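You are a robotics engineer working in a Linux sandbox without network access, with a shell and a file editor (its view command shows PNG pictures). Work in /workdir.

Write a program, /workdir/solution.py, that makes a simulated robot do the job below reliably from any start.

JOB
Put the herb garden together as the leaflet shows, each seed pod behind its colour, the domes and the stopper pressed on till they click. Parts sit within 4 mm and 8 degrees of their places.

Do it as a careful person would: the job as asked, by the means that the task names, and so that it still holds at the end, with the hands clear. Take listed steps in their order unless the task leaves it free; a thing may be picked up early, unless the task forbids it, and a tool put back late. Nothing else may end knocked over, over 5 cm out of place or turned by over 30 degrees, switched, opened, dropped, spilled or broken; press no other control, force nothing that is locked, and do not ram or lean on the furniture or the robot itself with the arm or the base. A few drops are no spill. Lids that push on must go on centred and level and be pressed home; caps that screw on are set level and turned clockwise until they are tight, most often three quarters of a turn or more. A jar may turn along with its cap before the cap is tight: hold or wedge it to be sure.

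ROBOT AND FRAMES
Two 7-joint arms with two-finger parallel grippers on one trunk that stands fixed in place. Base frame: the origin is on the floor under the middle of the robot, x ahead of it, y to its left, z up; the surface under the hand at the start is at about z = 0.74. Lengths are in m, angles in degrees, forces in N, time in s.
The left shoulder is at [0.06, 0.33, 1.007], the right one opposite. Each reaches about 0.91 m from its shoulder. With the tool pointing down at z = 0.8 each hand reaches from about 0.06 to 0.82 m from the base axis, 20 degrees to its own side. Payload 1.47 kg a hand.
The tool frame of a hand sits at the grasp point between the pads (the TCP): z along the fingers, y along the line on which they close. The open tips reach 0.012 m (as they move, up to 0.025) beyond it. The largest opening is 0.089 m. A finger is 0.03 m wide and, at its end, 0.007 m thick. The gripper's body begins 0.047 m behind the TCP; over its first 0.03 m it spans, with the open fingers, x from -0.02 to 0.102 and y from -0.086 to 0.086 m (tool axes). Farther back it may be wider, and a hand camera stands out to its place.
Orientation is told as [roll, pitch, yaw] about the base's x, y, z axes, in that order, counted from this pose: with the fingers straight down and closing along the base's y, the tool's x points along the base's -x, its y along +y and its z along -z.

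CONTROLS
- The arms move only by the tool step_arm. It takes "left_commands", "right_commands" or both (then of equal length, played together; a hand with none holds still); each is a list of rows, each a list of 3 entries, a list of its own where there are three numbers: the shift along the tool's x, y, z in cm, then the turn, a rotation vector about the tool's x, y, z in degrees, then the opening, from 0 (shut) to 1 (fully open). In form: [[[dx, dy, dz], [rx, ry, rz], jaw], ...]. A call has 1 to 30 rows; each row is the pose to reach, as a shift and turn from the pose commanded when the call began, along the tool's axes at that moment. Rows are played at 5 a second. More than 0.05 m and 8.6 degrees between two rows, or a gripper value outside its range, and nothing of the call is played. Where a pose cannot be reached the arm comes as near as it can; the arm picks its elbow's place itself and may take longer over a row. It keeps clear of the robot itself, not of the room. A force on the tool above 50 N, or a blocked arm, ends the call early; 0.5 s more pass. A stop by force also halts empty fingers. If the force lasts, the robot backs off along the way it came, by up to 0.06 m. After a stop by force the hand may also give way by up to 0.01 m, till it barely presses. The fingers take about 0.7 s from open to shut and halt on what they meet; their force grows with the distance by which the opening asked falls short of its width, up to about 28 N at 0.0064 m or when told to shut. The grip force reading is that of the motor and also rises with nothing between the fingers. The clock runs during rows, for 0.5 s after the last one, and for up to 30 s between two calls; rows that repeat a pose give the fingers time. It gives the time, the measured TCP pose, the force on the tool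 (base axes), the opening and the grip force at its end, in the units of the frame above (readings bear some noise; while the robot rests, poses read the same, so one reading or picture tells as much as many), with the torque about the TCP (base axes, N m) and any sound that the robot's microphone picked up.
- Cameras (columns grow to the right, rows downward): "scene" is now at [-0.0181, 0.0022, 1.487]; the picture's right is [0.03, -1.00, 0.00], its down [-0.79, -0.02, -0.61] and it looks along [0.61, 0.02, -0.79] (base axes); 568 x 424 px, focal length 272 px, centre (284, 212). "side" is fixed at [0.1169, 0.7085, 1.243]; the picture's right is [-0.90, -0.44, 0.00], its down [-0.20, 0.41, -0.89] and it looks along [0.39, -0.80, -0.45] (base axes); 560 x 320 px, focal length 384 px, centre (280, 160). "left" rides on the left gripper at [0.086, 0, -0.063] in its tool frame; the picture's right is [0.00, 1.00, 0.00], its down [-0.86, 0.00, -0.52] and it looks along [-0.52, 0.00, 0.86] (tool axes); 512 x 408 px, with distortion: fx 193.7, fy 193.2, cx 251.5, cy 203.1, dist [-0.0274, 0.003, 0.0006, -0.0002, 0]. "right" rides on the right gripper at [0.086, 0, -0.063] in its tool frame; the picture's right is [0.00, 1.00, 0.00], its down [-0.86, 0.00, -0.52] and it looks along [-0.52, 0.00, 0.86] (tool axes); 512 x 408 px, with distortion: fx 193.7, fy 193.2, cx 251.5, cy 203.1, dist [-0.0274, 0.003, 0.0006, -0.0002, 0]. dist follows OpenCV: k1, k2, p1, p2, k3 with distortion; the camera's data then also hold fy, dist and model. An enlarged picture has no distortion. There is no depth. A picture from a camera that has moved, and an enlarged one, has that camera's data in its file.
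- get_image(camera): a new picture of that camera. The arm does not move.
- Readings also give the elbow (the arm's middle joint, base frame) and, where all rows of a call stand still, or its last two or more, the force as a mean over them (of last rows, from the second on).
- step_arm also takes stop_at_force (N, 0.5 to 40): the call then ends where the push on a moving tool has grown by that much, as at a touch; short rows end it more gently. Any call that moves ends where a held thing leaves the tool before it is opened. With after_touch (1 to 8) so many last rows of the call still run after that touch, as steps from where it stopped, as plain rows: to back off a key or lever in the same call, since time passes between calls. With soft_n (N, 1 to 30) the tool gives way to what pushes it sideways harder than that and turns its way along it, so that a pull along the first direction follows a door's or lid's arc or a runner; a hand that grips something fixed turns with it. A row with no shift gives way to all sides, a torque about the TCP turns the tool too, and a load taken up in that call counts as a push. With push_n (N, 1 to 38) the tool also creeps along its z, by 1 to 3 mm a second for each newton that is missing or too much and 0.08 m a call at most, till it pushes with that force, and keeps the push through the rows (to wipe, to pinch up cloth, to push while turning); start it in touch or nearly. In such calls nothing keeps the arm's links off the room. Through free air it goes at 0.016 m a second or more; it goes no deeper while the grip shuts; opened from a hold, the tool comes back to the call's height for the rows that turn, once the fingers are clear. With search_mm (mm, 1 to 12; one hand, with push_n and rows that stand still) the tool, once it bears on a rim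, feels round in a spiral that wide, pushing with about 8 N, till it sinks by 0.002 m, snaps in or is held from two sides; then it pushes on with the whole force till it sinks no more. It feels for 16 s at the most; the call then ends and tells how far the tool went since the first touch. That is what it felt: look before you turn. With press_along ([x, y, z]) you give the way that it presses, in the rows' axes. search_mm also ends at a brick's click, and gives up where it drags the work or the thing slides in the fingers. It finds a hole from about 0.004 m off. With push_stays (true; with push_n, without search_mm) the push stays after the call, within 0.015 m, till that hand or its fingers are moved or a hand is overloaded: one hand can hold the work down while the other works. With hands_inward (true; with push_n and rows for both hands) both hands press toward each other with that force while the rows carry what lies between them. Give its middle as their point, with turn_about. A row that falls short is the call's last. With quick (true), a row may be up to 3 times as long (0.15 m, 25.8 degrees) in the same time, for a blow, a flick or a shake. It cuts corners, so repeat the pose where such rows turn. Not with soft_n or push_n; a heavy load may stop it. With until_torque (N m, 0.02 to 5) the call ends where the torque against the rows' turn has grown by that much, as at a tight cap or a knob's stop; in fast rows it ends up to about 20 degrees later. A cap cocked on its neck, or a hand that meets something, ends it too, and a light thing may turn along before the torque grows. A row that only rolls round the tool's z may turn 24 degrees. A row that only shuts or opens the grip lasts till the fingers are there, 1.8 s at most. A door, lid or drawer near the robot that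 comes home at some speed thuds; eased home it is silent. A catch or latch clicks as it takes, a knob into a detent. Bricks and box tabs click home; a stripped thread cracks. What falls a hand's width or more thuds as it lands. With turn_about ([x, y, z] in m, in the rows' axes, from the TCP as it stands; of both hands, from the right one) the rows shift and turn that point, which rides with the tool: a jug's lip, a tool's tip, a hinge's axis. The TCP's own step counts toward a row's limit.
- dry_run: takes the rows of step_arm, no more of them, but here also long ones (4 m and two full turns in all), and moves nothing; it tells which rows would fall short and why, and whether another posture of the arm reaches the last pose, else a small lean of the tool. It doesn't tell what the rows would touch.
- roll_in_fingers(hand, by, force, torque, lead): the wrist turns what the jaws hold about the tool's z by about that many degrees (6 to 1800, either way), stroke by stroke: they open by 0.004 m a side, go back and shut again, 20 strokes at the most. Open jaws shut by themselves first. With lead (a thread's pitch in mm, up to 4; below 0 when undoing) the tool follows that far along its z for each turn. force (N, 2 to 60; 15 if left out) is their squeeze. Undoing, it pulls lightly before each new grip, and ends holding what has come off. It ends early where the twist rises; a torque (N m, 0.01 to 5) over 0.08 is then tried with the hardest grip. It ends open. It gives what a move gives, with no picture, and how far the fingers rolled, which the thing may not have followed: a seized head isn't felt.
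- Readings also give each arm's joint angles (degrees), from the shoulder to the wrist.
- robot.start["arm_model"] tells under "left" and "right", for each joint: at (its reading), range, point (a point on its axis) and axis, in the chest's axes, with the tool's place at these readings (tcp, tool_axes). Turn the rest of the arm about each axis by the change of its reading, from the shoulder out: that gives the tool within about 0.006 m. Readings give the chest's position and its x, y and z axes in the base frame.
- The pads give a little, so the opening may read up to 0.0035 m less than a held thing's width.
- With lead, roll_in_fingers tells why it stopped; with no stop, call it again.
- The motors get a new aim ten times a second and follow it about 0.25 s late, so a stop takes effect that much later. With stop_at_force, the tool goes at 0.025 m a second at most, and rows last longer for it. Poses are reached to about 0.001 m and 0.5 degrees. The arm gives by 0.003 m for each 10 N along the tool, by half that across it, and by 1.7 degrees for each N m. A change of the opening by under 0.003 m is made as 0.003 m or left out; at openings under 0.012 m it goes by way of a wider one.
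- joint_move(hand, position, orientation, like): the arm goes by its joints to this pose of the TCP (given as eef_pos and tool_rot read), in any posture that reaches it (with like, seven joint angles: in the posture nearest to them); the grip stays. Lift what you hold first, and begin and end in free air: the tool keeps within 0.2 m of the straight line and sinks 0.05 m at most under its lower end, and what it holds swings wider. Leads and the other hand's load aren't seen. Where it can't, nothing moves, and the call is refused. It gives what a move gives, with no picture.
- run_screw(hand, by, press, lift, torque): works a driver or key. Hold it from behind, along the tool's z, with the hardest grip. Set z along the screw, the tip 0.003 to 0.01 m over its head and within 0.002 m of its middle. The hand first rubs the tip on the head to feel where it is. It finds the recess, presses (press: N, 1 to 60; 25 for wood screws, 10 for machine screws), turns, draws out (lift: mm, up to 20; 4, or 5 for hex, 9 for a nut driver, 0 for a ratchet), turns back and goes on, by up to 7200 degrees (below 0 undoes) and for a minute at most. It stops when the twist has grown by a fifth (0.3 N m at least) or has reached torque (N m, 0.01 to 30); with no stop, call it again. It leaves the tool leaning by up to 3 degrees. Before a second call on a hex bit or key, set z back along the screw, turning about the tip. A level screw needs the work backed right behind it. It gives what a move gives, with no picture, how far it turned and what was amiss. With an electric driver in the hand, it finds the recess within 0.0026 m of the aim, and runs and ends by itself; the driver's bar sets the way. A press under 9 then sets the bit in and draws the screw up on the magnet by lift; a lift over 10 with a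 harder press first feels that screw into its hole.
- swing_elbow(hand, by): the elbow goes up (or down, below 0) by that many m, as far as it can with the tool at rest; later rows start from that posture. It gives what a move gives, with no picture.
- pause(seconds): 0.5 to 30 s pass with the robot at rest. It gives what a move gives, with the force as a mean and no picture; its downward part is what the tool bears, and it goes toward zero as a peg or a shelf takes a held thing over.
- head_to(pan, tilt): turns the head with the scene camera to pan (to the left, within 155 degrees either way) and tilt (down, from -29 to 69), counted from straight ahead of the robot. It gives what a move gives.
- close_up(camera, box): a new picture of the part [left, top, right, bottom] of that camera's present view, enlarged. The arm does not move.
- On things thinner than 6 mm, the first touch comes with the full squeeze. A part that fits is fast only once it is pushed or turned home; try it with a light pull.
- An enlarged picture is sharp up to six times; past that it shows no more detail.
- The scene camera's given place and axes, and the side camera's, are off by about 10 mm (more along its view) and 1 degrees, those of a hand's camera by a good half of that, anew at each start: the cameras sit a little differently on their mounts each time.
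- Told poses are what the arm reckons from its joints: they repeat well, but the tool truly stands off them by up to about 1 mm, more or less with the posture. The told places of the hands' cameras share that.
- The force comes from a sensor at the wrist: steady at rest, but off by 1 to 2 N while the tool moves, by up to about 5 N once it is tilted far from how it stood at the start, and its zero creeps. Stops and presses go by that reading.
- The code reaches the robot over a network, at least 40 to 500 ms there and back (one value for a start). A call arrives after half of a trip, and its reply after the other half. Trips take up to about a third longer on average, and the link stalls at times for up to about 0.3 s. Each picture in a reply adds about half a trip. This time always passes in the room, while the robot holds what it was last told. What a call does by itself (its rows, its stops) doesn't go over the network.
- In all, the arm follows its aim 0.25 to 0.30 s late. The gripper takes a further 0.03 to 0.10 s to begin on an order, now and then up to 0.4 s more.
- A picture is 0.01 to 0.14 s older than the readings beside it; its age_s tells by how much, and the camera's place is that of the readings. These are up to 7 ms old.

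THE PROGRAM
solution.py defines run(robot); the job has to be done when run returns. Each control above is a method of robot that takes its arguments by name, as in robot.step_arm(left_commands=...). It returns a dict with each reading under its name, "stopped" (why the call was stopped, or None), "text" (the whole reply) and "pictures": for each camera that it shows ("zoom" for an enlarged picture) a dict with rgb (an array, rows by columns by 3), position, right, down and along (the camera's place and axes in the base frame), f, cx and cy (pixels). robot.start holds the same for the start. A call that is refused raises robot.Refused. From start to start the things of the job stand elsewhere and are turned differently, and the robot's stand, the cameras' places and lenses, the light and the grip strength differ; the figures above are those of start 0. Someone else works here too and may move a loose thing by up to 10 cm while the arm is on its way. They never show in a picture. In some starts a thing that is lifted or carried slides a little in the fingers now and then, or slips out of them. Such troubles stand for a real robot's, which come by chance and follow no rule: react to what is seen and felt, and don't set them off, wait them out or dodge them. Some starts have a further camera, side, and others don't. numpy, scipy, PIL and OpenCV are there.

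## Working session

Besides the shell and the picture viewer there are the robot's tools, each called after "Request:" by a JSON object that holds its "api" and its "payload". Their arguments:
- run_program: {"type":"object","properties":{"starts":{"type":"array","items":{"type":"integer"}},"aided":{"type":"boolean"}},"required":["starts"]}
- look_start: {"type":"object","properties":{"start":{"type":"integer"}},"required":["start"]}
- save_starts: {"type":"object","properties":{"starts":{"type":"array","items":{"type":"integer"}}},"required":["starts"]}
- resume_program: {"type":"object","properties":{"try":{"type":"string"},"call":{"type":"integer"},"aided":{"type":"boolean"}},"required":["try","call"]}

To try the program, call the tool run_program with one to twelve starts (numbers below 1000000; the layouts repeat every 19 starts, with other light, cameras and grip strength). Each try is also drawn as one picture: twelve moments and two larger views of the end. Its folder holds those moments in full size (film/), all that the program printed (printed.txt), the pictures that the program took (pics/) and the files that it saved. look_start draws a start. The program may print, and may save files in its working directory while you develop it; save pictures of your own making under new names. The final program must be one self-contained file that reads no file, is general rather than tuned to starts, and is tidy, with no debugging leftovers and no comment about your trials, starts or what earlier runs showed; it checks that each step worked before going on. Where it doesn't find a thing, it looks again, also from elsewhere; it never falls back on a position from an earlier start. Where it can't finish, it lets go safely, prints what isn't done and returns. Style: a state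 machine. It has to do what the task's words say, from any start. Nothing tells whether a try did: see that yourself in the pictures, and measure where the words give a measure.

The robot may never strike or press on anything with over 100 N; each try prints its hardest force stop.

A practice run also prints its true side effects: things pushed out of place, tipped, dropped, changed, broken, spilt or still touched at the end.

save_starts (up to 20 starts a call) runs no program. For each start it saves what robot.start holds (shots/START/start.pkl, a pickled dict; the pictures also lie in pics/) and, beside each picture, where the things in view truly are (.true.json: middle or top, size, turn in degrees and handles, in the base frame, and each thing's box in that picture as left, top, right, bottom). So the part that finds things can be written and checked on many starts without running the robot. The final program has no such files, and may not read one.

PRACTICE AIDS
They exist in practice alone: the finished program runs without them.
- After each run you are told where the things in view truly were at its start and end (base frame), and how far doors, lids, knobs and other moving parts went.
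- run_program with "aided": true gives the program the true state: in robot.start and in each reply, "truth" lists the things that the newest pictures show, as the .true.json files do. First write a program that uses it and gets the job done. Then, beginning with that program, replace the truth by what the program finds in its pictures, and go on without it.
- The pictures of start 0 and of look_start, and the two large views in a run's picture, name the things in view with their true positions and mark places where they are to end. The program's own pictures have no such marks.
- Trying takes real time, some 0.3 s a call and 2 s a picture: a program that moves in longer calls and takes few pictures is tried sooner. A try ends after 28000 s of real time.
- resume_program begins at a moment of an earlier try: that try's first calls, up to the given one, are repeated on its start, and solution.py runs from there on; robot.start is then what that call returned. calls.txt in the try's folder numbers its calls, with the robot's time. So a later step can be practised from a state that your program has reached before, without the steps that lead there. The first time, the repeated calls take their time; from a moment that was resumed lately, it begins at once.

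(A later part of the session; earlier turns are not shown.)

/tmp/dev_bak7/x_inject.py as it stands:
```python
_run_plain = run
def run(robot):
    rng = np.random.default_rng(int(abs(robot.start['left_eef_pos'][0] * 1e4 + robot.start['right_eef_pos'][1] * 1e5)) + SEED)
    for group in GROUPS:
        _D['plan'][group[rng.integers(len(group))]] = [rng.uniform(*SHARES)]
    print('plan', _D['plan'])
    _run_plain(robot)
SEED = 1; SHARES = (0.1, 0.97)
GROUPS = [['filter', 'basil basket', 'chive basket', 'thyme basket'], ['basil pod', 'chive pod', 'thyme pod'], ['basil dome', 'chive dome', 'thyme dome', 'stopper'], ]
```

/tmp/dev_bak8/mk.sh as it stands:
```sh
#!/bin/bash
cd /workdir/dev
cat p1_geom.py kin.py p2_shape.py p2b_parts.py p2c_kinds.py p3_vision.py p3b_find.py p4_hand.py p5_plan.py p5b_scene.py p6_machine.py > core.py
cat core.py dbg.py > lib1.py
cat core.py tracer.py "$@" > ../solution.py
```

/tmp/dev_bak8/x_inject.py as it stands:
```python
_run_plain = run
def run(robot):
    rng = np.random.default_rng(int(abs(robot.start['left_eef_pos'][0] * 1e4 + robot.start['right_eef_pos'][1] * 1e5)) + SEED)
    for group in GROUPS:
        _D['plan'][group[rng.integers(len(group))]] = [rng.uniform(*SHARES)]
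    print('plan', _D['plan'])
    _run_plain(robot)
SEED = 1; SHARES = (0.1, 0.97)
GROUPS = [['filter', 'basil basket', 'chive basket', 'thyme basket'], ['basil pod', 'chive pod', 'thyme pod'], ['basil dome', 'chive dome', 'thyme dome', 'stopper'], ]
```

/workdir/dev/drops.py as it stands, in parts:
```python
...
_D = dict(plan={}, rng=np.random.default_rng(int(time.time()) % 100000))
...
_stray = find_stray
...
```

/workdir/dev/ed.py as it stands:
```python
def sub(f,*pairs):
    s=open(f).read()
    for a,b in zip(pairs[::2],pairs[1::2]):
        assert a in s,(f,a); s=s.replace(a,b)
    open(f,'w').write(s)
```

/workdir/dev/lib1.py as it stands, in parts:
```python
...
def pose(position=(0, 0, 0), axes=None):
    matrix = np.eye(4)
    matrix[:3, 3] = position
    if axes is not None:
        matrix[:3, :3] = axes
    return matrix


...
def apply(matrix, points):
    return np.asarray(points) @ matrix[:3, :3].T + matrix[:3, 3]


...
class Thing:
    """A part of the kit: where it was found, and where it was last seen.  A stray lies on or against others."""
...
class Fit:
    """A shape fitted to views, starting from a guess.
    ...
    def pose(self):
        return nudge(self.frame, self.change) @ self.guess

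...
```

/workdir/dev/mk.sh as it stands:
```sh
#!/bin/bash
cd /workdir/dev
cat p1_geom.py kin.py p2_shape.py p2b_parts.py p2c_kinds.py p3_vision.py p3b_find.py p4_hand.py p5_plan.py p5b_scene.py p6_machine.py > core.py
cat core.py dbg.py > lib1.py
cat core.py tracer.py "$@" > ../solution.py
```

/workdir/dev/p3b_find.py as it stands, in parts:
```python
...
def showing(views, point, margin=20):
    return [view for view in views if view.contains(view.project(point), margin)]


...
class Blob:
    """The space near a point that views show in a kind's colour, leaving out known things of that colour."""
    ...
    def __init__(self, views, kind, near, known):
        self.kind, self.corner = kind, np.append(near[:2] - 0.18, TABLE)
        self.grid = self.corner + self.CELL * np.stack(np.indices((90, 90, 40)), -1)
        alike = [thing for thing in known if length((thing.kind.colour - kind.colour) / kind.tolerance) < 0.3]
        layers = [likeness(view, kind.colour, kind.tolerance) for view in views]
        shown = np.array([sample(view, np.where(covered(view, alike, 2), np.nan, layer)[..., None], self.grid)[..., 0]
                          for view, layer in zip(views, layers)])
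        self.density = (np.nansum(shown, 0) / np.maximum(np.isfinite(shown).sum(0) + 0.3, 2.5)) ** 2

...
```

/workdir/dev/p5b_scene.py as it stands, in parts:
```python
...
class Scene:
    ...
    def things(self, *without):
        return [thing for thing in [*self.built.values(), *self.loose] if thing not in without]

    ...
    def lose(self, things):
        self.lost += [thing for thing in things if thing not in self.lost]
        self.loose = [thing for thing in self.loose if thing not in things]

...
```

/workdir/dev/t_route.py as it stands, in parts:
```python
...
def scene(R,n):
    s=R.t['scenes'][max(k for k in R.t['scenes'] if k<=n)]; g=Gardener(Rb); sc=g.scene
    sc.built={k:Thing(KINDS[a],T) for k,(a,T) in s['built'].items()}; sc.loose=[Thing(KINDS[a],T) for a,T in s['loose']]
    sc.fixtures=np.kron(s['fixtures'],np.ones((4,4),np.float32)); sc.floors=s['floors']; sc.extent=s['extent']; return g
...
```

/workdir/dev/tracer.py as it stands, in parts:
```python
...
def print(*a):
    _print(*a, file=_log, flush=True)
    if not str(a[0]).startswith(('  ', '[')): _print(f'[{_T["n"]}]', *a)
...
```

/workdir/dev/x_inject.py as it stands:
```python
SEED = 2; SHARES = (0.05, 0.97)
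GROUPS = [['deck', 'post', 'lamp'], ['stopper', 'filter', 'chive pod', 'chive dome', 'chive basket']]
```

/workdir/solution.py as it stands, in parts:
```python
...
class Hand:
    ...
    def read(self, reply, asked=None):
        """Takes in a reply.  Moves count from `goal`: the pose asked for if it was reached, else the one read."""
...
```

Request:
{"api": "run_program", "payload": {"starts": [59,60,61,62,55,63,64,66], "aided": true}}

```text
start 59: the program ran to its end; ended at 754 s after 442 calls; force stops 0; side effects: none; picture: runs/037_start59/film.png
truly, at the start (base frame, m): herb garden tank middle [0.529, 0.104, 0.775], turned 166.0 degrees; filter cartridge middle [0.633, 0.459, 0.77], turned -94.0 degrees; grow deck middle [0.512, 0.334, 0.76], turned -4.0 degrees; net basket middle [0.406, 0.475, 0.766], turned -94.0 degrees; basil seed pod middle [0.409, -0.255, 0.772], turned -90.0 degrees; net basket middle [0.482, 0.469, 0.766], turned -94.0 degrees; chive seed pod middle [0.41, -0.13, 0.772], turned -90.0 degrees; net basket middle [0.558, 0.464, 0.766], turned -94.0 degrees; thyme seed pod middle [0.41, -0.192, 0.772], turned -90.0 degrees; lamp post middle [0.531, -0.337, 0.752], turned -90.0 degrees; grow lamp middle [0.561, -0.246, 0.761], turned 180.0 degrees; sprouting dome middle [0.654, -0.127, 0.761], turned -90.0 degrees; sprouting dome middle [0.577, -0.127, 0.761], turned -90.0 degrees; sprouting dome middle [0.499, -0.138, 0.761], turned -22.0 degrees; filler stopper middle [0.479, -0.283, 0.755], turned -90.0 degrees; brown parts tray middle [0.531, -0.225, 0.747], turned -90.0 degrees
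truly, at the end (base frame, m): herb garden tank middle [0.53, 0.103, 0.775], turned 166.0 degrees; filter cartridge middle [0.566, 0.085, 0.774], turned -107.0 degrees; grow deck middle [0.533, 0.116, 0.818], turned 166.0 degrees; net basket middle [0.463, 0.143, 0.804], turned -139.0 degrees; basil seed pod middle [0.607, 0.108, 0.814], turned -40.0 degrees; net basket middle [0.535, 0.125, 0.804], turned -167.0 degrees; chive seed pod middle [0.534, 0.125, 0.814], turned -87.0 degrees; net basket middle [0.607, 0.108, 0.804], turned -104.0 degrees; thyme seed pod middle [0.462, 0.142, 0.814], turned -29.0 degrees; lamp post middle [0.515, 0.046, 0.865], turned 166.0 degrees; grow lamp middle [0.527, 0.091, 0.948], turned 166.0 degrees; sprouting dome middle [0.463, 0.143, 0.834], turned -59.0 degrees; sprouting dome middle [0.535, 0.125, 0.834], turned -74.0 degrees; sprouting dome middle [0.607, 0.108, 0.834], turned 9.0 degrees; filler stopper middle [0.417, 0.113, 0.817], turned -119.0 degrees; brown parts tray middle [0.515, 0.389, 0.747], turned -94.0 degrees
[101] deck: the part is not where it was
[398] refused joint_move it found no way there; nothing moved
[439] The herb garden is put together.

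start 60: the program ran to its end; ended at 693 s after 429 calls; force stops 0; side effects: none; picture: runs/037_start60/film.png
truly, at the start (base frame, m): herb garden tank middle [0.513, 0.099, 0.775], turned 178.0 degrees; filter cartridge middle [0.653, 0.459, 0.77], turned -92.0 degrees; grow deck middle [0.536, 0.331, 0.76], turned -2.0 degrees; net basket middle [0.426, 0.468, 0.766], turned -92.0 degrees; basil seed pod middle [0.418, -0.25, 0.772], turned -82.0 degrees; net basket middle [0.502, 0.465, 0.766], turned -92.0 degrees; chive seed pod middle [0.4, -0.126, 0.772], turned -82.0 degrees; net basket middle [0.578, 0.462, 0.766], turned -92.0 degrees; thyme seed pod middle [0.409, -0.188, 0.772], turned -82.0 degrees; lamp post middle [0.551, -0.313, 0.752], turned -82.0 degrees; grow lamp middle [0.567, -0.219, 0.761], turned -172.0 degrees; sprouting dome middle [0.641, -0.088, 0.761], turned -82.0 degrees; sprouting dome middle [0.565, -0.099, 0.761], turned -82.0 degrees; sprouting dome middle [0.461, -0.107, 0.761], turned -167.0 degrees; filler stopper middle [0.491, -0.268, 0.755], turned -82.0 degrees; brown parts tray middle [0.535, -0.203, 0.747], turned -82.0 degrees
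truly, at the end (base frame, m): herb garden tank middle [0.518, 0.097, 0.775], turned 178.0 degrees; filter cartridge middle [0.556, 0.087, 0.773], turned -155.0 degrees; grow deck middle [0.518, 0.109, 0.818], turned 178.0 degrees; net basket middle [0.518, 0.119, 0.804], turned -160.0 degrees; basil seed pod middle [0.593, 0.115, 0.814], turned -39.0 degrees; net basket middle [0.444, 0.122, 0.804], turned -138.0 degrees; chive seed pod middle [0.518, 0.119, 0.814], turned -69.0 degrees; net basket middle [0.593, 0.116, 0.804], turned -92.0 degrees; thyme seed pod middle [0.443, 0.121, 0.814], turned -54.0 degrees; lamp post middle [0.516, 0.038, 0.865], turned 178.0 degrees; grow lamp middle [0.518, 0.084, 0.948], turned 178.0 degrees; sprouting dome middle [0.444, 0.122, 0.834], turned -55.0 degrees; sprouting dome middle [0.518, 0.119, 0.834], turned -68.0 degrees; sprouting dome middle [0.593, 0.116, 0.834], turned -139.0 degrees; filler stopper middle [0.405, 0.083, 0.817], turned -114.0 degrees; brown parts tray middle [0.538, 0.386, 0.747], turned -92.0 degrees
[177] thyme basket: the part is not where it was
[385] refused joint_move it found no way there; nothing moved
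[385] refused joint_move it found no way there; nothing moved
[425] The herb garden is put together.

start 61: the program ran to its end; ended at 2459 s after 1201 calls; force stops 0; side effects: none; picture: runs/037_start61/film.png
truly, at the start (base frame, m): herb garden tank middle [0.55, 0.078, 0.775], turned -3.0 degrees; filter cartridge middle [0.667, 0.444, 0.77], turned -89.0 degrees; grow deck middle [0.558, 0.308, 0.76], turned 1.0 degrees; net basket middle [0.44, 0.439, 0.766], turned -89.0 degrees; basil seed pod middle [0.434, -0.293, 0.772], turned -90.0 degrees; net basket middle [0.516, 0.441, 0.766], turned -89.0 degrees; chive seed pod middle [0.433, -0.168, 0.772], turned -90.0 degrees; net basket middle [0.592, 0.442, 0.766], turned -89.0 degrees; thyme seed pod middle [0.433, -0.23, 0.772], turned -90.0 degrees; lamp post middle [0.556, -0.374, 0.752], turned -90.0 degrees; grow lamp middle [0.586, -0.282, 0.761], turned -180.0 degrees; sprouting dome middle [0.677, -0.163, 0.761], turned -90.0 degrees; sprouting dome middle [0.6, -0.163, 0.761], turned -90.0 degrees; sprouting dome middle [0.521, -0.153, 0.761], turned 39.0 degrees; filler stopper middle [0.504, -0.32, 0.755], turned -90.0 degrees; brown parts tray middle [0.556, -0.262, 0.747], turned -90.0 degrees
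truly, at the end (base frame, m): herb garden tank middle [0.555, 0.083, 0.775], turned -2.0 degrees; filter cartridge middle [0.519, 0.093, 0.774], turned -176.0 degrees; grow deck middle [0.554, 0.069, 0.818], turned -2.0 degrees; net basket middle [0.478, 0.062, 0.804], turned 177.0 degrees; basil seed pod middle [0.478, 0.062, 0.814], turned -92.0 degrees; net basket middle [0.552, 0.059, 0.804], turned -168.0 degrees; chive seed pod middle [0.552, 0.059, 0.814], turned -79.0 degrees; net basket middle [0.627, 0.056, 0.804], turned -109.0 degrees; thyme seed pod middle [0.628, 0.056, 0.814], turned -108.0 degrees; lamp post middle [0.555, -0.375, 0.752], turned -90.0 degrees; grow lamp middle [0.586, -0.282, 0.761], turned -180.0 degrees; sprouting dome middle [0.627, 0.056, 0.834], turned -62.0 degrees; sprouting dome middle [0.552, 0.059, 0.834], turned -62.0 degrees; sprouting dome middle [0.478, 0.062, 0.834], turned 65.0 degrees; filler stopper middle [0.667, 0.096, 0.817], turned -110.0 degrees; brown parts tray middle [0.557, 0.363, 0.747], turned -89.0 degrees
[392] call 392 step_arm heard None stopped stopped in row 1 (right hand): the held thing left the tool; the commanded pose is now the measured one
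[392] post: the part slipped out of the fingers
[425] post: no hand can take the part to its place
[470] post: no hand can take the part to its place
[515] post: no hand can take the part to its place
[572] post: no hand can take the part to its place
[629] post: no hand can take the part to its place
[686] post: no hand can take the part to its place
[743] post: no hand can take the part to its place
[800] post: no hand can take the part to its place
[857] post: no hand can take the part to its place
[914] post: no hand can take the part to its place
[971] post: no hand can take the part to its place
[1028] post: no hand can take the part to its place
[1085] post: no hand can take the part to its place
[1142] post: no hand can take the part to its place
[1199] post: no hand can take the part to its place
[1199] Not done: post, lamp

start 62: the program ran to its end; ended at 644 s after 429 calls; force stops 0; side effects: none; picture: runs/037_start62/film.png
truly, at the start (base frame, m): herb garden tank middle [0.534, 0.027, 0.775], turned -38.0 degrees; filter cartridge middle [0.637, 0.425, 0.77], turned -89.0 degrees; grow deck middle [0.526, 0.291, 0.76], turned 1.0 degrees; net basket middle [0.41, 0.423, 0.766], turned -89.0 degrees; basil seed pod middle [0.41, -0.305, 0.772], turned -90.0 degrees; net basket middle [0.486, 0.424, 0.766], turned -89.0 degrees; chive seed pod middle [0.41, -0.18, 0.772], turned -90.0 degrees; net basket middle [0.562, 0.425, 0.766], turned -89.0 degrees; thyme seed pod middle [0.41, -0.242, 0.772], turned -90.0 degrees; lamp post middle [0.532, -0.387, 0.752], turned -90.0 degrees; grow lamp middle [0.562, -0.296, 0.761], turned 180.0 degrees; sprouting dome middle [0.654, -0.177, 0.761], turned -90.0 degrees;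 sprouting dome middle [0.58, -0.168, 0.761], turned -54.0 degrees; sprouting dome middle [0.487, -0.177, 0.761], turned -90.0 degrees; filler stopper middle [0.48, -0.333, 0.755], turned -90.0 degrees; brown parts tray middle [0.532, -0.275, 0.747], turned -90.0 degrees
truly, at the end (base frame, m): herb garden tank middle [0.542, 0.027, 0.775], turned -36.0 degrees; filter cartridge middle [0.517, 0.056, 0.773], turned 146.0 degrees; grow deck middle [0.533, 0.016, 0.818], turned -36.0 degrees; net basket middle [0.587, -0.036, 0.804], turned -127.0 degrees; basil seed pod middle [0.467, 0.053, 0.814], turned -52.0 degrees; net basket middle [0.467, 0.052, 0.804], turned -127.0 degrees; chive seed pod middle [0.526, 0.007, 0.814], turned -96.0 degrees; net basket middle [0.527, 0.007, 0.804], turned -129.0 degrees; thyme seed pod middle [0.587, -0.036, 0.814], turned -81.0 degrees; lamp post middle [0.577, 0.075, 0.865], turned 144.0 degrees; grow lamp middle [0.549, 0.037, 0.948], turned -36.0 degrees; sprouting dome middle [0.527, 0.007, 0.834], turned -51.0 degrees; sprouting dome middle [0.587, -0.036, 0.834], turned -46.0 degrees; sprouting dome middle [0.467, 0.052, 0.834], turned -67.0 degrees; filler stopper middle [0.642, -0.025, 0.817], turned -7.0 degrees; brown parts tray middle [0.525, 0.346, 0.747], turned -89.0 degrees
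[381] refused joint_move it found no way there; nothing moved
[426] The herb garden is put together.

start 55: the program ran to its end; ended at 700 s after 419 calls; force stops 0; side effects: none; picture: runs/037_start55/film.png
truly, at the start (base frame, m): herb garden tank middle [0.528, 0.089, 0.775], turned 2.0 degrees; filter cartridge middle [0.643, 0.46, 0.77], turned -91.0 degrees; grow deck middle [0.529, 0.33, 0.76], turned -1.0 degrees; net basket middle [0.416, 0.465, 0.766], turned -91.0 degrees; basil seed pod middle [0.41, -0.255, 0.772], turned -90.0 degrees; net basket middle [0.492, 0.463, 0.766], turned -91.0 degrees; chive seed pod middle [0.41, -0.13, 0.772], turned -90.0 degrees; net basket middle [0.568, 0.462, 0.766], turned -91.0 degrees; thyme seed pod middle [0.41, -0.192, 0.772], turned -90.0 degrees; lamp post middle [0.532, -0.337, 0.752], turned -90.0 degrees; grow lamp middle [0.562, -0.246, 0.761], turned 180.0 degrees; sprouting dome middle [0.654, -0.127, 0.761], turned -90.0 degrees; sprouting dome middle [0.587, -0.114, 0.761], turned -148.0 degrees; sprouting dome middle [0.487, -0.127, 0.761], turned -90.0 degrees; filler stopper middle [0.48, -0.283, 0.755], turned -90.0 degrees; brown parts tray middle [0.532, -0.225, 0.747], turned -90.0 degrees
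truly, at the end (base frame, m): herb garden tank middle [0.53, 0.089, 0.775], turned 3.0 degrees; filter cartridge middle [0.493, 0.095, 0.773], turned -148.0 degrees; grow deck middle [0.531, 0.075, 0.818], turned 3.0 degrees; net basket middle [0.606, 0.068, 0.804], turned -132.0 degrees; basil seed pod middle [0.456, 0.062, 0.814], turned -57.0 degrees; net basket middle [0.456, 0.062, 0.804], turned -163.0 degrees; chive seed pod middle [0.531, 0.064, 0.814], turned -72.0 degrees; net basket middle [0.531, 0.065, 0.804], turned -132.0 degrees; thyme seed pod middle [0.606, 0.068, 0.814], turned -58.0 degrees; lamp post middle [0.528, 0.147, 0.865], turned -177.0 degrees; grow lamp middle [0.53, 0.101, 0.948], turned 3.0 degrees; sprouting dome middle [0.606, 0.068, 0.834], turned -103.0 degrees; sprouting dome middle [0.531, 0.065, 0.834], turned -71.0 degrees; sprouting dome middle [0.456, 0.062, 0.834], turned -72.0 degrees; filler stopper middle [0.641, 0.112, 0.817], turned -132.0 degrees; brown parts tray middle [0.53, 0.385, 0.747], turned -91.0 degrees
[95] deck: the part rests another way than it seemed
[417] The herb garden is put together.

start 63: the program ran to its end; ended at 676 s after 428 calls; force stops 0; side effects: none; picture: runs/037_start63/film.png
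truly, at the start (base frame, m): herb garden tank middle [0.546, -0.108, 0.775], turned -12.0 degrees; filter cartridge middle [0.634, 0.275, 0.77], turned -90.0 degrees; grow deck middle [0.521, 0.143, 0.76], turned 0.0 degrees; net basket middle [0.407, 0.276, 0.766], turned -90.0 degrees; basil seed pod middle [0.387, -0.413, 0.772], turned -88.0 degrees; net basket middle [0.483, 0.276, 0.766], turned -90.0 degrees; chive seed pod middle [0.383, -0.288, 0.772], turned -88.0 degrees; net basket middle [0.559, 0.275, 0.766], turned -90.0 degrees; thyme seed pod middle [0.385, -0.35, 0.772], turned -88.0 degrees; lamp post middle [0.511, -0.492, 0.752], turned -88.0 degrees; grow lamp middle [0.538, -0.4, 0.761], turned -178.0 degrees; sprouting dome middle [0.627, -0.278, 0.761], turned -88.0 degrees; sprouting dome middle [0.55, -0.28, 0.761], turned -88.0 degrees; sprouting dome middle [0.46, -0.283, 0.761], turned -88.0 degrees; filler stopper middle [0.458, -0.439, 0.755], turned -88.0 degrees; brown parts tray middle [0.508, -0.38, 0.747], turned -88.0 degrees
truly, at the end (base frame, m): herb garden tank middle [0.554, -0.106, 0.775], turned -11.0 degrees; filter cartridge middle [0.519, -0.091, 0.773], turned -178.0 degrees; grow deck middle [0.55, -0.119, 0.818], turned -11.0 degrees; net basket middle [0.621, -0.143, 0.804], turned -131.0 degrees; basil seed pod middle [0.474, -0.114, 0.814], turned -40.0 degrees; net basket middle [0.474, -0.114, 0.804], turned -101.0 degrees; chive seed pod middle [0.548, -0.128, 0.814], turned -9.0 degrees; net basket middle [0.548, -0.129, 0.804], turned -131.0 degrees; thyme seed pod middle [0.621, -0.143, 0.814], turned -39.0 degrees; lamp post middle [0.566, -0.048, 0.865], turned -11.0 degrees; grow lamp middle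 [0.557, -0.094, 0.948], turned -11.0 degrees; sprouting dome middle [0.621, -0.143, 0.834], turned -70.0 degrees; sprouting dome middle [0.548, -0.129, 0.834], turned -85.0 degrees; sprouting dome middle [0.474, -0.114, 0.834], turned -70.0 degrees; filler stopper middle [0.666, -0.111, 0.817], turned -100.0 degrees; brown parts tray middle [0.508, -0.38, 0.747], turned -88.0 degrees
[426] The herb garden is put together.

start 64: the program ran to its end; ended at 707 s after 417 calls; force stops 0; side effects: none; picture: runs/037_start64/film.png
truly, at the start (base frame, m): herb garden tank middle [0.593, 0.018, 0.775], turned 178.0 degrees; filter cartridge middle [0.686, 0.397, 0.77], turned -96.0 degrees; grow deck middle [0.562, 0.276, 0.76], turned -6.0 degrees; net basket middle [0.461, 0.42, 0.766], turned -96.0 degrees; basil seed pod middle [0.441, -0.308, 0.772], turned -90.0 degrees; net basket middle [0.536, 0.412, 0.766], turned -96.0 degrees; chive seed pod middle [0.441, -0.183, 0.772], turned -90.0 degrees; net basket middle [0.612, 0.404, 0.766], turned -96.0 degrees; thyme seed pod middle [0.441, -0.245, 0.772], turned -90.0 degrees; lamp post middle [0.564, -0.389, 0.752], turned -90.0 degrees; grow lamp middle [0.593, -0.298, 0.761], turned -180.0 degrees; sprouting dome middle [0.685, -0.178, 0.761], turned -90.0 degrees; sprouting dome middle [0.608, -0.179, 0.761], turned -90.0 degrees; sprouting dome middle [0.518, -0.179, 0.761], turned -90.0 degrees; filler stopper middle [0.512, -0.335, 0.755], turned -90.0 degrees; brown parts tray middle [0.563, -0.277, 0.747], turned -90.0 degrees
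truly, at the end (base frame, m): herb garden tank middle [0.597, 0.016, 0.775], turned 178.0 degrees; filter cartridge middle [0.635, 0.005, 0.773], turned -129.0 degrees; grow deck middle [0.597, 0.029, 0.818], turned 178.0 degrees; net basket middle [0.597, 0.038, 0.804], turned -162.0 degrees; basil seed pod middle [0.672, 0.036, 0.814], turned -62.0 degrees; net basket middle [0.522, 0.041, 0.804], turned -133.0 degrees; chive seed pod middle [0.598, 0.038, 0.814], turned -74.0 degrees; net basket middle [0.672, 0.036, 0.804], turned -137.0 degrees; thyme seed pod middle [0.522, 0.042, 0.814], turned -61.0 degrees; lamp post middle [0.595, -0.043, 0.865], turned 178.0 degrees; grow lamp middle [0.597, 0.004, 0.948], turned 178.0 degrees; sprouting dome middle [0.522, 0.041, 0.834], turned -61.0 degrees; sprouting dome middle [0.597, 0.038, 0.834], turned -76.0 degrees; sprouting dome middle [0.672, 0.036, 0.834], turned -61.0 degrees; filler stopper middle [0.484, 0.002, 0.817], turned -122.0 degrees; brown parts tray middle [0.567, 0.331, 0.747], turned -96.0 degrees
[368] refused joint_move it found no way there; nothing moved
[368] refused joint_move it found no way there; nothing moved
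[413] The herb garden is put together.

start 66: the program ran to its end; ended at 729 s after 467 calls; force stops 0; side effects: none; picture: runs/037_start66/film.png
truly, at the start (base frame, m): herb garden tank middle [0.549, 0.069, 0.775], turned -16.0 degrees; filter cartridge middle [0.702, 0.443, 0.77], turned -90.0 degrees; grow deck middle [0.589, 0.311, 0.76], turned 0.0 degrees; net basket middle [0.475, 0.445, 0.766], turned -90.0 degrees; basil seed pod middle [0.467, -0.292, 0.772], turned -89.0 degrees; net basket middle [0.551, 0.444, 0.766], turned -90.0 degrees; chive seed pod middle [0.464, -0.167, 0.772], turned -89.0 degrees; net basket middle [0.627, 0.444, 0.766], turned -90.0 degrees; thyme seed pod middle [0.465, -0.229, 0.772], turned -89.0 degrees; lamp post middle [0.59, -0.372, 0.752], turned -89.0 degrees; grow lamp middle [0.618, -0.28, 0.761], turned -179.0 degrees; sprouting dome middle [0.708, -0.16, 0.761], turned -89.0 degrees; sprouting dome middle [0.631, -0.161, 0.761], turned -89.0 degrees; sprouting dome middle [0.558, -0.163, 0.761], turned -72.0 degrees; filler stopper middle [0.537, -0.319, 0.755], turned -89.0 degrees; brown parts tray middle [0.588, -0.26, 0.747], turned -89.0 degrees
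truly, at the end (base frame, m): herb garden tank middle [0.557, 0.072, 0.775], turned -14.0 degrees; filter cartridge middle [0.524, 0.089, 0.773], turned 166.0 degrees; grow deck middle [0.554, 0.059, 0.818], turned -14.0 degrees; net basket middle [0.478, 0.067, 0.804], turned -105.0 degrees; basil seed pod middle [0.477, 0.067, 0.814], turned -29.0 degrees; net basket middle [0.551, 0.049, 0.804], turned -180.0 degrees; chive seed pod middle [0.55, 0.049, 0.814], turned -104.0 degrees; net basket middle [0.623, 0.031, 0.804], turned -119.0 degrees; thyme seed pod middle [0.623, 0.031, 0.814], turned -58.0 degrees; lamp post middle [0.572, 0.129, 0.865], turned 166.0 degrees; grow lamp middle [0.56, 0.084, 0.948], turned -14.0 degrees; sprouting dome middle [0.623, 0.031, 0.834], turned -73.0 degrees; sprouting dome middle [0.478, 0.067, 0.834], turned -59.0 degrees; sprouting dome middle [0.551, 0.049, 0.834], turned -56.0 degrees; filler stopper middle [0.67, 0.061, 0.817], turned 30.0 degrees; brown parts tray middle [0.589, 0.366, 0.747], turned -90.0 degrees
[101] deck: the part is not where it was
[410] refused joint_move it found no way there; nothing moved
[410] refused joint_move it found no way there; nothing moved
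[410] refused joint_move it found no way there; nothing moved
[462] The herb garden is put together.
```

```bash
cd /workdir; tail -12 solution.py; ls runs/037_start61 | grep -v "^f" | tr '\n' ' '; head -3 runs/037_start61/log.txt | cut -c1-200; head -5 runs/037_start61/printed.txt; grep -c DROPPED runs/037_*/log.txt; cat dev/x_inject.py; ls -la solution.py dev/x_inject.py runs/037_start61/log.txt
```

```text
        _drop(self, way)
    return _swing(self, target, joints, splits)
Hand.swing = _swing2
_stray = find_stray
def find_stray(views, kind, near, known):
    _T.setdefault('strays', []).append(dict(views=[v.n for v in views], kind=kind.name, near=near, known=[(t.kind.name, t.pose) for t in known]))
    pickle.dump(_T['strays'], open('strays.pkl', 'wb'))
    r = _stray(views, kind, near, known)
    print('    stray', kind.name, len(views), [((t.middle * 1000).round(), round(angle_between(t.pose[:3, 2], UP))) for t in r], 'truth', [(n, (c * 1000).round(), tl) for n, c, y, tl, f in _truth(_T['truth']) if kind.name in n and (tl > 5 or f[0] > 0.75)])
    return r
SEED = 2; SHARES = (0.05, 0.97)
GROUPS = [['deck', 'post', 'lamp'], ['stopper', 'filter', 'chive pod', 'chive dome', 'chive basket']]
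calls.txt log.txt pics printed.txt solution.py strays.pkl trace.pkl     24 calibrate DECK    q0.85 n235 d[-0.02  0.17 -4.22  0.01 -0.2  -0.  ]
    24 calibrate DECK    q0.88 n227 d[-0.08  0.22 -5.65 -0.58 -0.31 -0.  ]
    24 calibrate DECK    q0.87 n405 d[ 4.29  1.85 -4.19 -0.32  0.13  0.09]
[392] call 392 step_arm heard None stopped stopped in row 1 (right hand): the held thing left the tool; the commanded pose is now the measured one
[392] post: the part slipped out of the fingers
[425] post: no hand can take the part to its place
[470] post: no hand can take the part to its place
[515] post: no hand can take the part to its place
runs/037_start55/log.txt:0
runs/037_start59/log.txt:0
runs/037_start60/log.txt:0
runs/037_start61/log.txt:0
runs/037_start62/log.txt:0
runs/037_start63/log.txt:0
runs/037_start64/log.txt:0
runs/037_start66/log.txt:0
SEED = 2; SHARES = (0.05, 0.97)
GROUPS = [['deck', 'post', 'lamp'], ['stopper', 'filter', 'chive pod', 'chive dome', 'chive basket']]
-rw-r--r-- 1 agent agent   134 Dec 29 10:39 dev/x_inject.py
-rw-r--r-- 1 agent agent 35589 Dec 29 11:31 runs/037_start61/log.txt
-rw-r--r-- 1 agent agent 96725 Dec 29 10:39 solution.py
```

```bash
cd /workdir/runs; awk '/== post/{f=1} f' 037_start61/log.txt | cut -c1-240 | head -70
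```

```text
  == post right at [ 555.94 -373.84  752.  ] heading 0 lean 45
    385 approach POST    q0.83 n161 d[-1.61  0.13  0.    0.    0.   -0.  ]
    385 approach POST    q0.83 n161 d[-1.61  0.13  0.    0.    0.   -0.  ]
    385 approach POST    q0.51 n155 d[3.07 3.51 0.   0.   0.   0.08]
    387 grasp    lower False -> -0.3 F[0.7 0.3 0.6]
    388 grasp    POST    q0.71 n154 d[-0.47  0.2   0.    0.    0.    0.25]
    388 grasp    POST    q0.71 n154 d[-0.47  0.2   0.    0.    0.    0.25]
    388 grasp    POST    q0.42 n149 d[ 6.84  3.03  0.    0.    0.   -0.45]
    391 grasp    lift True dF[ 0.  -0.3 -0.2]
    call 391 width 23.5
call 392 step_arm heard None stopped stopped in row 1 (right hand): the held thing left the tool; the commanded pose is now the measured one
post: the part slipped out of the fingers
[392 596s cpu81] recover
[394 599s cpu81] survey
    408 survey   LAMP    q0.65 n195 d[ 0.16 -0.27 -0.17  0.    0.    0.03]
    408 survey   DECK    q0.76 n497 d[ 0.27 -1.35  0.    0.    0.    0.49]
    408 survey   DECK    q0.76 n497 d[-0.02  0.01  0.    0.    0.   -0.  ]
    408 survey   DECK    q0.38 n657 d[ 0.18 -3.06  0.    0.    0.   -0.74]
    stock tank[554  85 775]t0 lamp[ 585 -283  762]t0 ['basil', 'chive', 'thyme']
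    stray post 5 [(array([ 585., -234.,  748.]), 90)] truth [('lamp post', array([ 555., -375.,  752.]), 90)]
[425 650s cpu108] choose
post: no hand can take the part to its place
[425 650s cpu113] recover
[427 675s cpu113] survey
    453 survey   LAMP    q0.64 n383 d[-0.23 -0.27  0.1   0.    0.    0.14]
    453 survey   DECK    q0.76 n795 d[ 0.2  -1.29  0.    0.    0.    0.52]
    453 survey   DECK    q0.76 n795 d[ 0.02 -0.01  0.    0.    0.   -0.01]
    453 survey   DECK    q0.39 n1004 d[ 0.07 -0.67  0.    0.    0.   -0.21]
    stock tank[554  85 775]t0 lamp[ 585 -283  762]t0 ['basil', 'chive', 'thyme']
    stray post 5 [(array([ 589., -234.,  748.]), 90)] truth [('lamp post', array([ 555., -375.,  752.]), 90)]
[470 746s cpu147] choose
post: no hand can take the part to its place
[470 746s cpu151] recover
[472 771s cpu151] survey
    498 survey   LAMP    q0.62 n381 d[-0.25 -0.14  0.29  0.   -0.    0.1 ]
    498 survey   DECK    q0.76 n796 d[ 0.21 -1.39  0.   -0.    0.    0.52]
    498 survey   DECK    q0.76 n796 d[-0.01 -0.01  0.    0.    0.   -0.01]
    498 survey   DECK    q0.38 n1003 d[ 0.05 -1.03  0.    0.   -0.   -0.39]
    stock tank[554  85 775]t0 lamp[ 585 -283  762]t0 ['basil', 'chive', 'thyme']
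    stray post 5 [(array([ 589., -235.,  748.]), 90)] truth [('lamp post', array([ 555., -375.,  752.]), 90)]
[515 845s cpu188] choose
post: no hand can take the part to its place
[515 845s cpu193] recover
[517 872s cpu193] survey
    555 survey   LAMP    q0.59 n677 d[-0.02 -0.13  0.04 -0.    0.    0.13]
    555 survey   DECK    q0.72 n1226 d[ 0.25 -1.31  0.    0.    0.    0.5 ]
    555 survey   DECK    q0.72 n1226 d[-0.01 -0.01  0.    0.    0.   -0.01]
    555 survey   DECK    q0.34 n1507 d[ 0.13 -0.81  0.    0.    0.   -0.41]
    stock tank[554  85 775]t0 lamp[ 585 -283  762]t0 ['basil', 'chive', 'thyme']
    stray post 5 [(array([ 588., -235.,  749.]), 89)] truth [('lamp post', array([ 555., -375.,  752.]), 90)]
[572 977s cpu241] choose
post: no hand can take the part to its place
[572 977s cpu246] recover
[574 1004s cpu246] survey
    612 survey   LAMP    q0.61 n679 d[ 0.13 -0.19  0.04  0.    0.    0.13]
    612 survey   DECK    q0.70 n1227 d[ 0.2  -1.36  0.    0.    0.    0.52]
    612 survey   DECK    q0.70 n1227 d[-0.01 -0.01  0.    0.    0.    0.  ]
    612 survey   DECK    q0.36 n1514 d[ 0.08 -2.73  0.    0.    0.   -1.13]
    stock tank[554  85 775]t0 lamp[ 585 -283  762]t0 ['basil', 'chive', 'thyme']
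    stray post 5 [(array([ 585., -238.,  752.]), 90)] truth [('lamp post', array([ 555., -375.,  752.]), 90)]
[629 1114s cpu295] choose
post: no hand can take the part to its place
[629 1114s cpu301] recover
[631 1142s cpu301] survey
    669 survey   LAMP    q0.59 n679 d[-0.01 -0.3  -0.05  0.    0.    0.15]
    669 survey   DECK    q0.71 n1227 d[ 0.26 -1.43 -0.   -0.    0.    0.51]
    669 survey   DECK    q0.71 n1227 d[-0.   -0.01  0.    0.    0.   -0.01]
    669 survey   DECK    q0.36 n1507 d[ 0.08 -2.77  0.   -0.    0.   -1.16]
    stock tank[554  85 775]t0 lamp[ 585 -283  762]t0 ['basil', 'chive', 'thyme']
    stray post 5 [(array([ 585., -238.,  754.]), 90)] truth [('lamp post', array([ 555., -375.,  752.]), 90)]
```

```bash
cd /workdir/dev; cat t_stray.py; ls ../runs/*/strays.pkl; grep -n "lose(\|stray" p5b_scene.py p6_machine.py p3b_find.py p2c_kinds.py
```

```text
from rp import *
import lib1
R=Run(sys.argv[1]); S=pickle.load(open(R.dir+'/strays.pkl','rb'))
ims=[]
for i,s in enumerate(S):
    if len(sys.argv)>2 and str(i) not in sys.argv[2:]: continue
    V=[R.view(n) for n in s['views']]; kind=KINDS[s['kind']]; t0=time.time()
    r=find_stray(V,kind,s['near'],[Thing(KINDS[k],T) for k,T in s['known']])
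    fits=r
    tr={tuple(t['centre']):t for v in V for t in v.truth if s['kind'] in t['name'] and ('post' in t['name'])==(s['kind']=='post')}
    print(i,s['kind'],len(V),'%.0fs'%(time.time()-t0),[((apply(f.pose,kind.shape.middle)*1000).round().tolist(),round(angle_between(f.pose[:3,2],UP))) for f in fits[:3]],'\n     truth',[(c,t['tilt']) for c,t in tr.items() if length(np.array(c)[:2]-s['near'][:2])<0.25])
    row=[cv2.resize(overlay(v,[(kind.shape,f.pose) for f in fits[:1]],colour=(255,0,255)),None,fx=0.58,fy=0.58,interpolation=cv2.INTER_AREA) for v in V]
    ims+=row+[row[0]*0]*(5-len(row))
sheet(ims,5,'/tmp/m.png')
../runs/033_start32/strays.pkl
../runs/037_start61/strays.pkl
p5b_scene.py:29:    def lose(self, things):
p5b_scene.py:77:        self.lose([thing for thing in self.loose if not still_there(views, thing, self.things(thing))])
p5b_scene.py:79:        known, fallen = len(self.loose), [thing.kind for thing in self.lost if thing.stray]
p5b_scene.py:84:        self.lose([thing for thing in self.loose[known:] if thing.kind in fallen])
p6_machine.py:122:            self.scene.lose([thing])
p6_machine.py:248:            thing.stray = False
p6_machine.py:253:                found = find_stray(views, thing.kind, point, scene.things()) if len(views) > 1 else []
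p6_machine.py:265:        things = [thing for thing in things if thing.stray] or things
p6_machine.py:274:            self.scene.lose(things)
p6_machine.py:393:            thing.stray = True
p6_machine.py:394:            scene.lose([thing])
p6_machine.py:397:            thing.pose, thing.stray = fit.pose, True
p6_machine.py:441:        thing.stray = False
p6_machine.py:456:            self.thing.pose, self.thing.stray = hand.pose @ self.held, True
p6_machine.py:457:            self.scene.lose([self.thing])
p6_machine.py:460:            self.scene.lose([self.thing])
p3b_find.py:168:def find_stray(views, kind, near, known):
p3b_find.py:177:    return [Thing(kind, fit.pose, stray=True) for fit in fits[:1] if fit.quality > 0.33]
p2c_kinds.py:118:    """A part of the kit: where it was found, and where it was last seen.  A stray lies on or against others."""
p2c_kinds.py:120:    def __init__(self, kind, place, stray=False):
p2c_kinds.py:121:        self.kind, self.shape, self.origin, self.pose, self.stray = kind, kind.shape, place, place, stray
```

```bash
cd /workdir/dev; python3 - <<'E'
from ed import sub
sub('p3b_find.py','/ kind.tolerance) < 0.3]','/ kind.tolerance) < 0.8]',
'''def find_stray(views, kind, near, known):
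    """The things of a kind (one at most) that lie near a point in whatever pose, as a dropped one may."""
    blob, shape, fits = Blob(views, kind, near, known), kind.shape, []
    guesses = blob.guesses(45)
    for spread in ((4, 4, 4, 10, 10, 5), (2, 2, 2, 6, 6, 2)):
        fits = [Fit(showing(views, apply(guess, shape.middle), 0), shape, guess, spread, guess @ pose(shape.middle), known)
                for guess in guesses]
''','''def find_stray(views, lost, known):
    """The things (one at most) that are like a lost one and lie at or near its last place, in whatever pose."""
    kind, shape, fits = lost.kind, lost.shape, []
    blob = Blob(views, kind, lost.middle, known)
    guesses = [lost.pose, *blob.guesses(45)]
    for spread in ((4, 4, 4, 10, 10, 5), (2, 2, 2, 6, 6, 2)):
        frames = [guess @ pose(shape.middle) for guess in guesses]
        fits = [Fit(showing(views, frame[:3, 3], 0), shape, guess, spread, frame, known)
                for guess, frame in zip(guesses, frames)]
''')
sub('p5b_scene.py','''    def lose(self, things):
''','''    def lose(self, things, fallen=False):
        for thing in things:
            thing.stray = fallen
''')
sub('p6_machine.py','find_stray(views, thing.kind, point, scene.things())','find_stray(views, thing, scene.things())',
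'''            thing.stray = True
            scene.lose([thing])
''','''            scene.lose([thing], fallen=True)
''','''            self.thing.pose, self.thing.stray = hand.pose @ self.held, True
            self.scene.lose([self.thing])
''','''            self.thing.pose = hand.pose @ self.held
            self.scene.lose([self.thing], fallen=True)
''')
sub('drops.py','''def find_stray(views, kind, near, known):
''','''def find_stray(views, lost, known):
    kind, near = lost.kind, lost.middle
''','near=near, known','near=near, pose=lost.pose, known','_stray(views, kind, near, known)\n    print','_stray(views, lost, known)\n    print')
sub('t_stray.py',"find_stray(V,kind,s['near'],","find_stray(V,Thing(kind,s.get('pose',pose(s['near']-kind.shape.middle))),")
open('drops.py','a').write('''_run_plain = run
def run(robot):
    rng = np.random.default_rng(int(abs(robot.start['left_eef_pos'][0] * 1e4 + robot.start['right_eef_pos'][1] * 1e5)) + SEED)
    for group in GROUPS:
        _D['plan'][group[rng.integers(len(group))]] = [rng.uniform(*SHARES)]
    print('plan', _D['plan'])
    _run_plain(robot)
''')
E
./mk.sh; python3 t_stray.py 037_start61 0 1 5; cp /tmp/m.png /tmp/m1.png; python3 t_stray.py 033_start32
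```

```text
0 post 5 23s [([555.0, -377.0, 756.0], 90)] 
     truth [((0.555, -0.375, 0.752), 90)]
1 post 5 22s [([554.0, -375.0, 752.0], 90)] 
     truth [((0.555, -0.375, 0.752), 90)]
5 post 5 22s [([554.0, -375.0, 753.0], 90)] 
     truth [((0.555, -0.375, 0.752), 90)]
0 basket 5 13s [([537.0, -70.0, 803.0], 1)] 
     truth [((0.536, -0.071, 0.804), 0), ((0.475, -0.114, 0.844), 0), ((0.475, -0.114, 0.804), 0)]
1 basil 3 8s [([624.0, -25.0, 842.0], 1)] 
     truth [((0.624, -0.026, 0.842), 0)]
2 stopper 5 1s [] 
     truth []
3 dome 5 8s [([383.0, -195.0, 758.0], 178)] 
     truth [((0.382, -0.195, 0.757), 180), ((0.473, -0.272, 0.761), 0)]
4 thyme 5 12s [([566.0, -2.0, 842.0], 0)] 
     truth [((0.566, -0.003, 0.842), 0)]
5 post 5 16s [([644.0, -95.0, 749.0], 91)] 
     truth [((0.643, -0.096, 0.748), 90)]
6 lamp 5 20s [([601.0, -164.0, 774.0], 9)] 
     truth [((0.6, -0.165, 0.774), 9)]
```

View /tmp/m1.png

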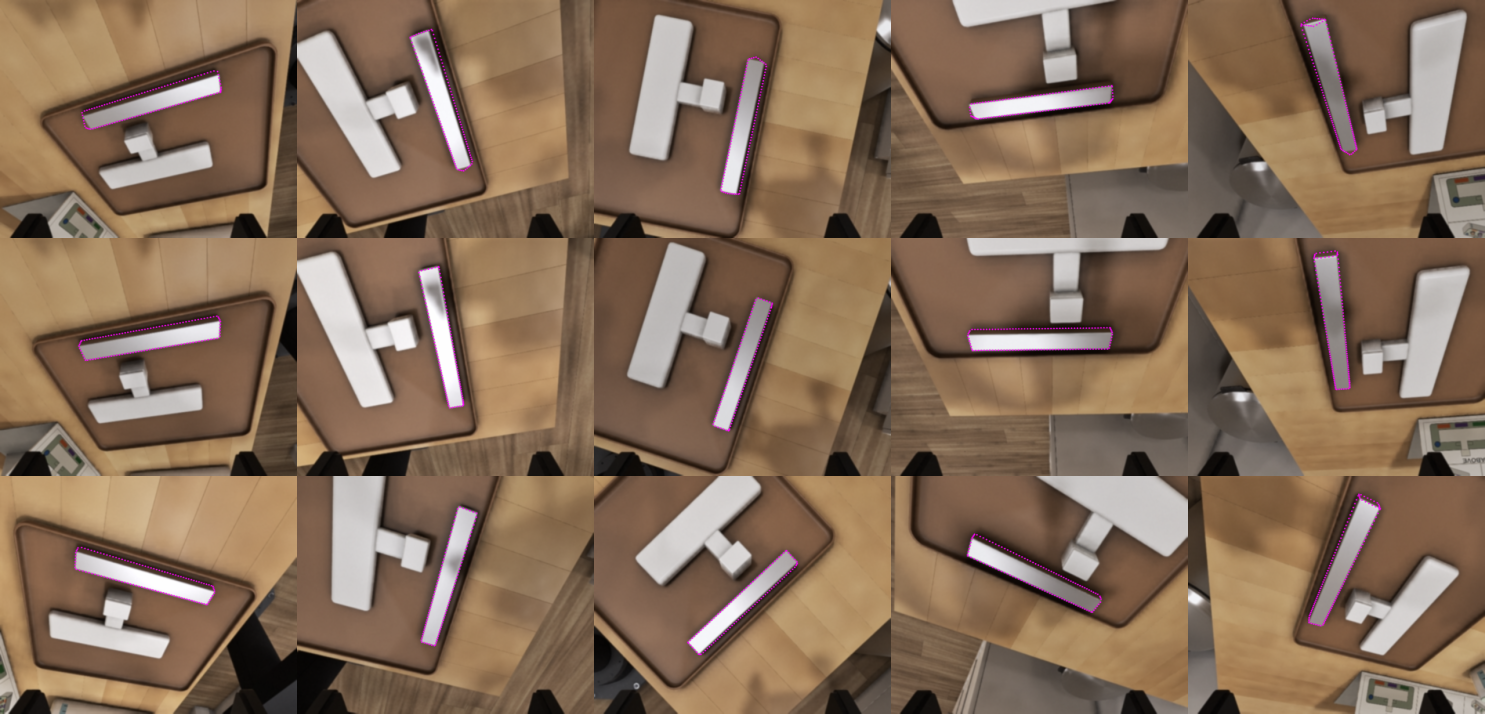

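```bash
cd /workdir/dev; ./mk.sh drops.py x_inject.py; tail -11 ../solution.py; python3 -c "import ast;ast.parse(open('/workdir/solution.py').read())"
```

```text
    print('    stray', kind.name, len(views), [((t.middle * 1000).round(), round(angle_between(t.pose[:3, 2], UP))) for t in r], 'truth', [(n, (c * 1000).round(), tl) for n, c, y, tl, f in _truth(_T['truth']) if kind.name in n and (tl > 5 or f[0] > 0.75)])
    return r
_run_plain = run
def run(robot):
    rng = np.random.default_rng(int(abs(robot.start['left_eef_pos'][0] * 1e4 + robot.start['right_eef_pos'][1] * 1e5)) + SEED)
    for group in GROUPS:
        _D['plan'][group[rng.integers(len(group))]] = [rng.uniform(*SHARES)]
    print('plan', _D['plan'])
    _run_plain(robot)
SEED = 2; SHARES = (0.05, 0.97)
GROUPS = [['deck', 'post', 'lamp'], ['stopper', 'filter', 'chive pod', 'chive dome', 'chive basket']]
```

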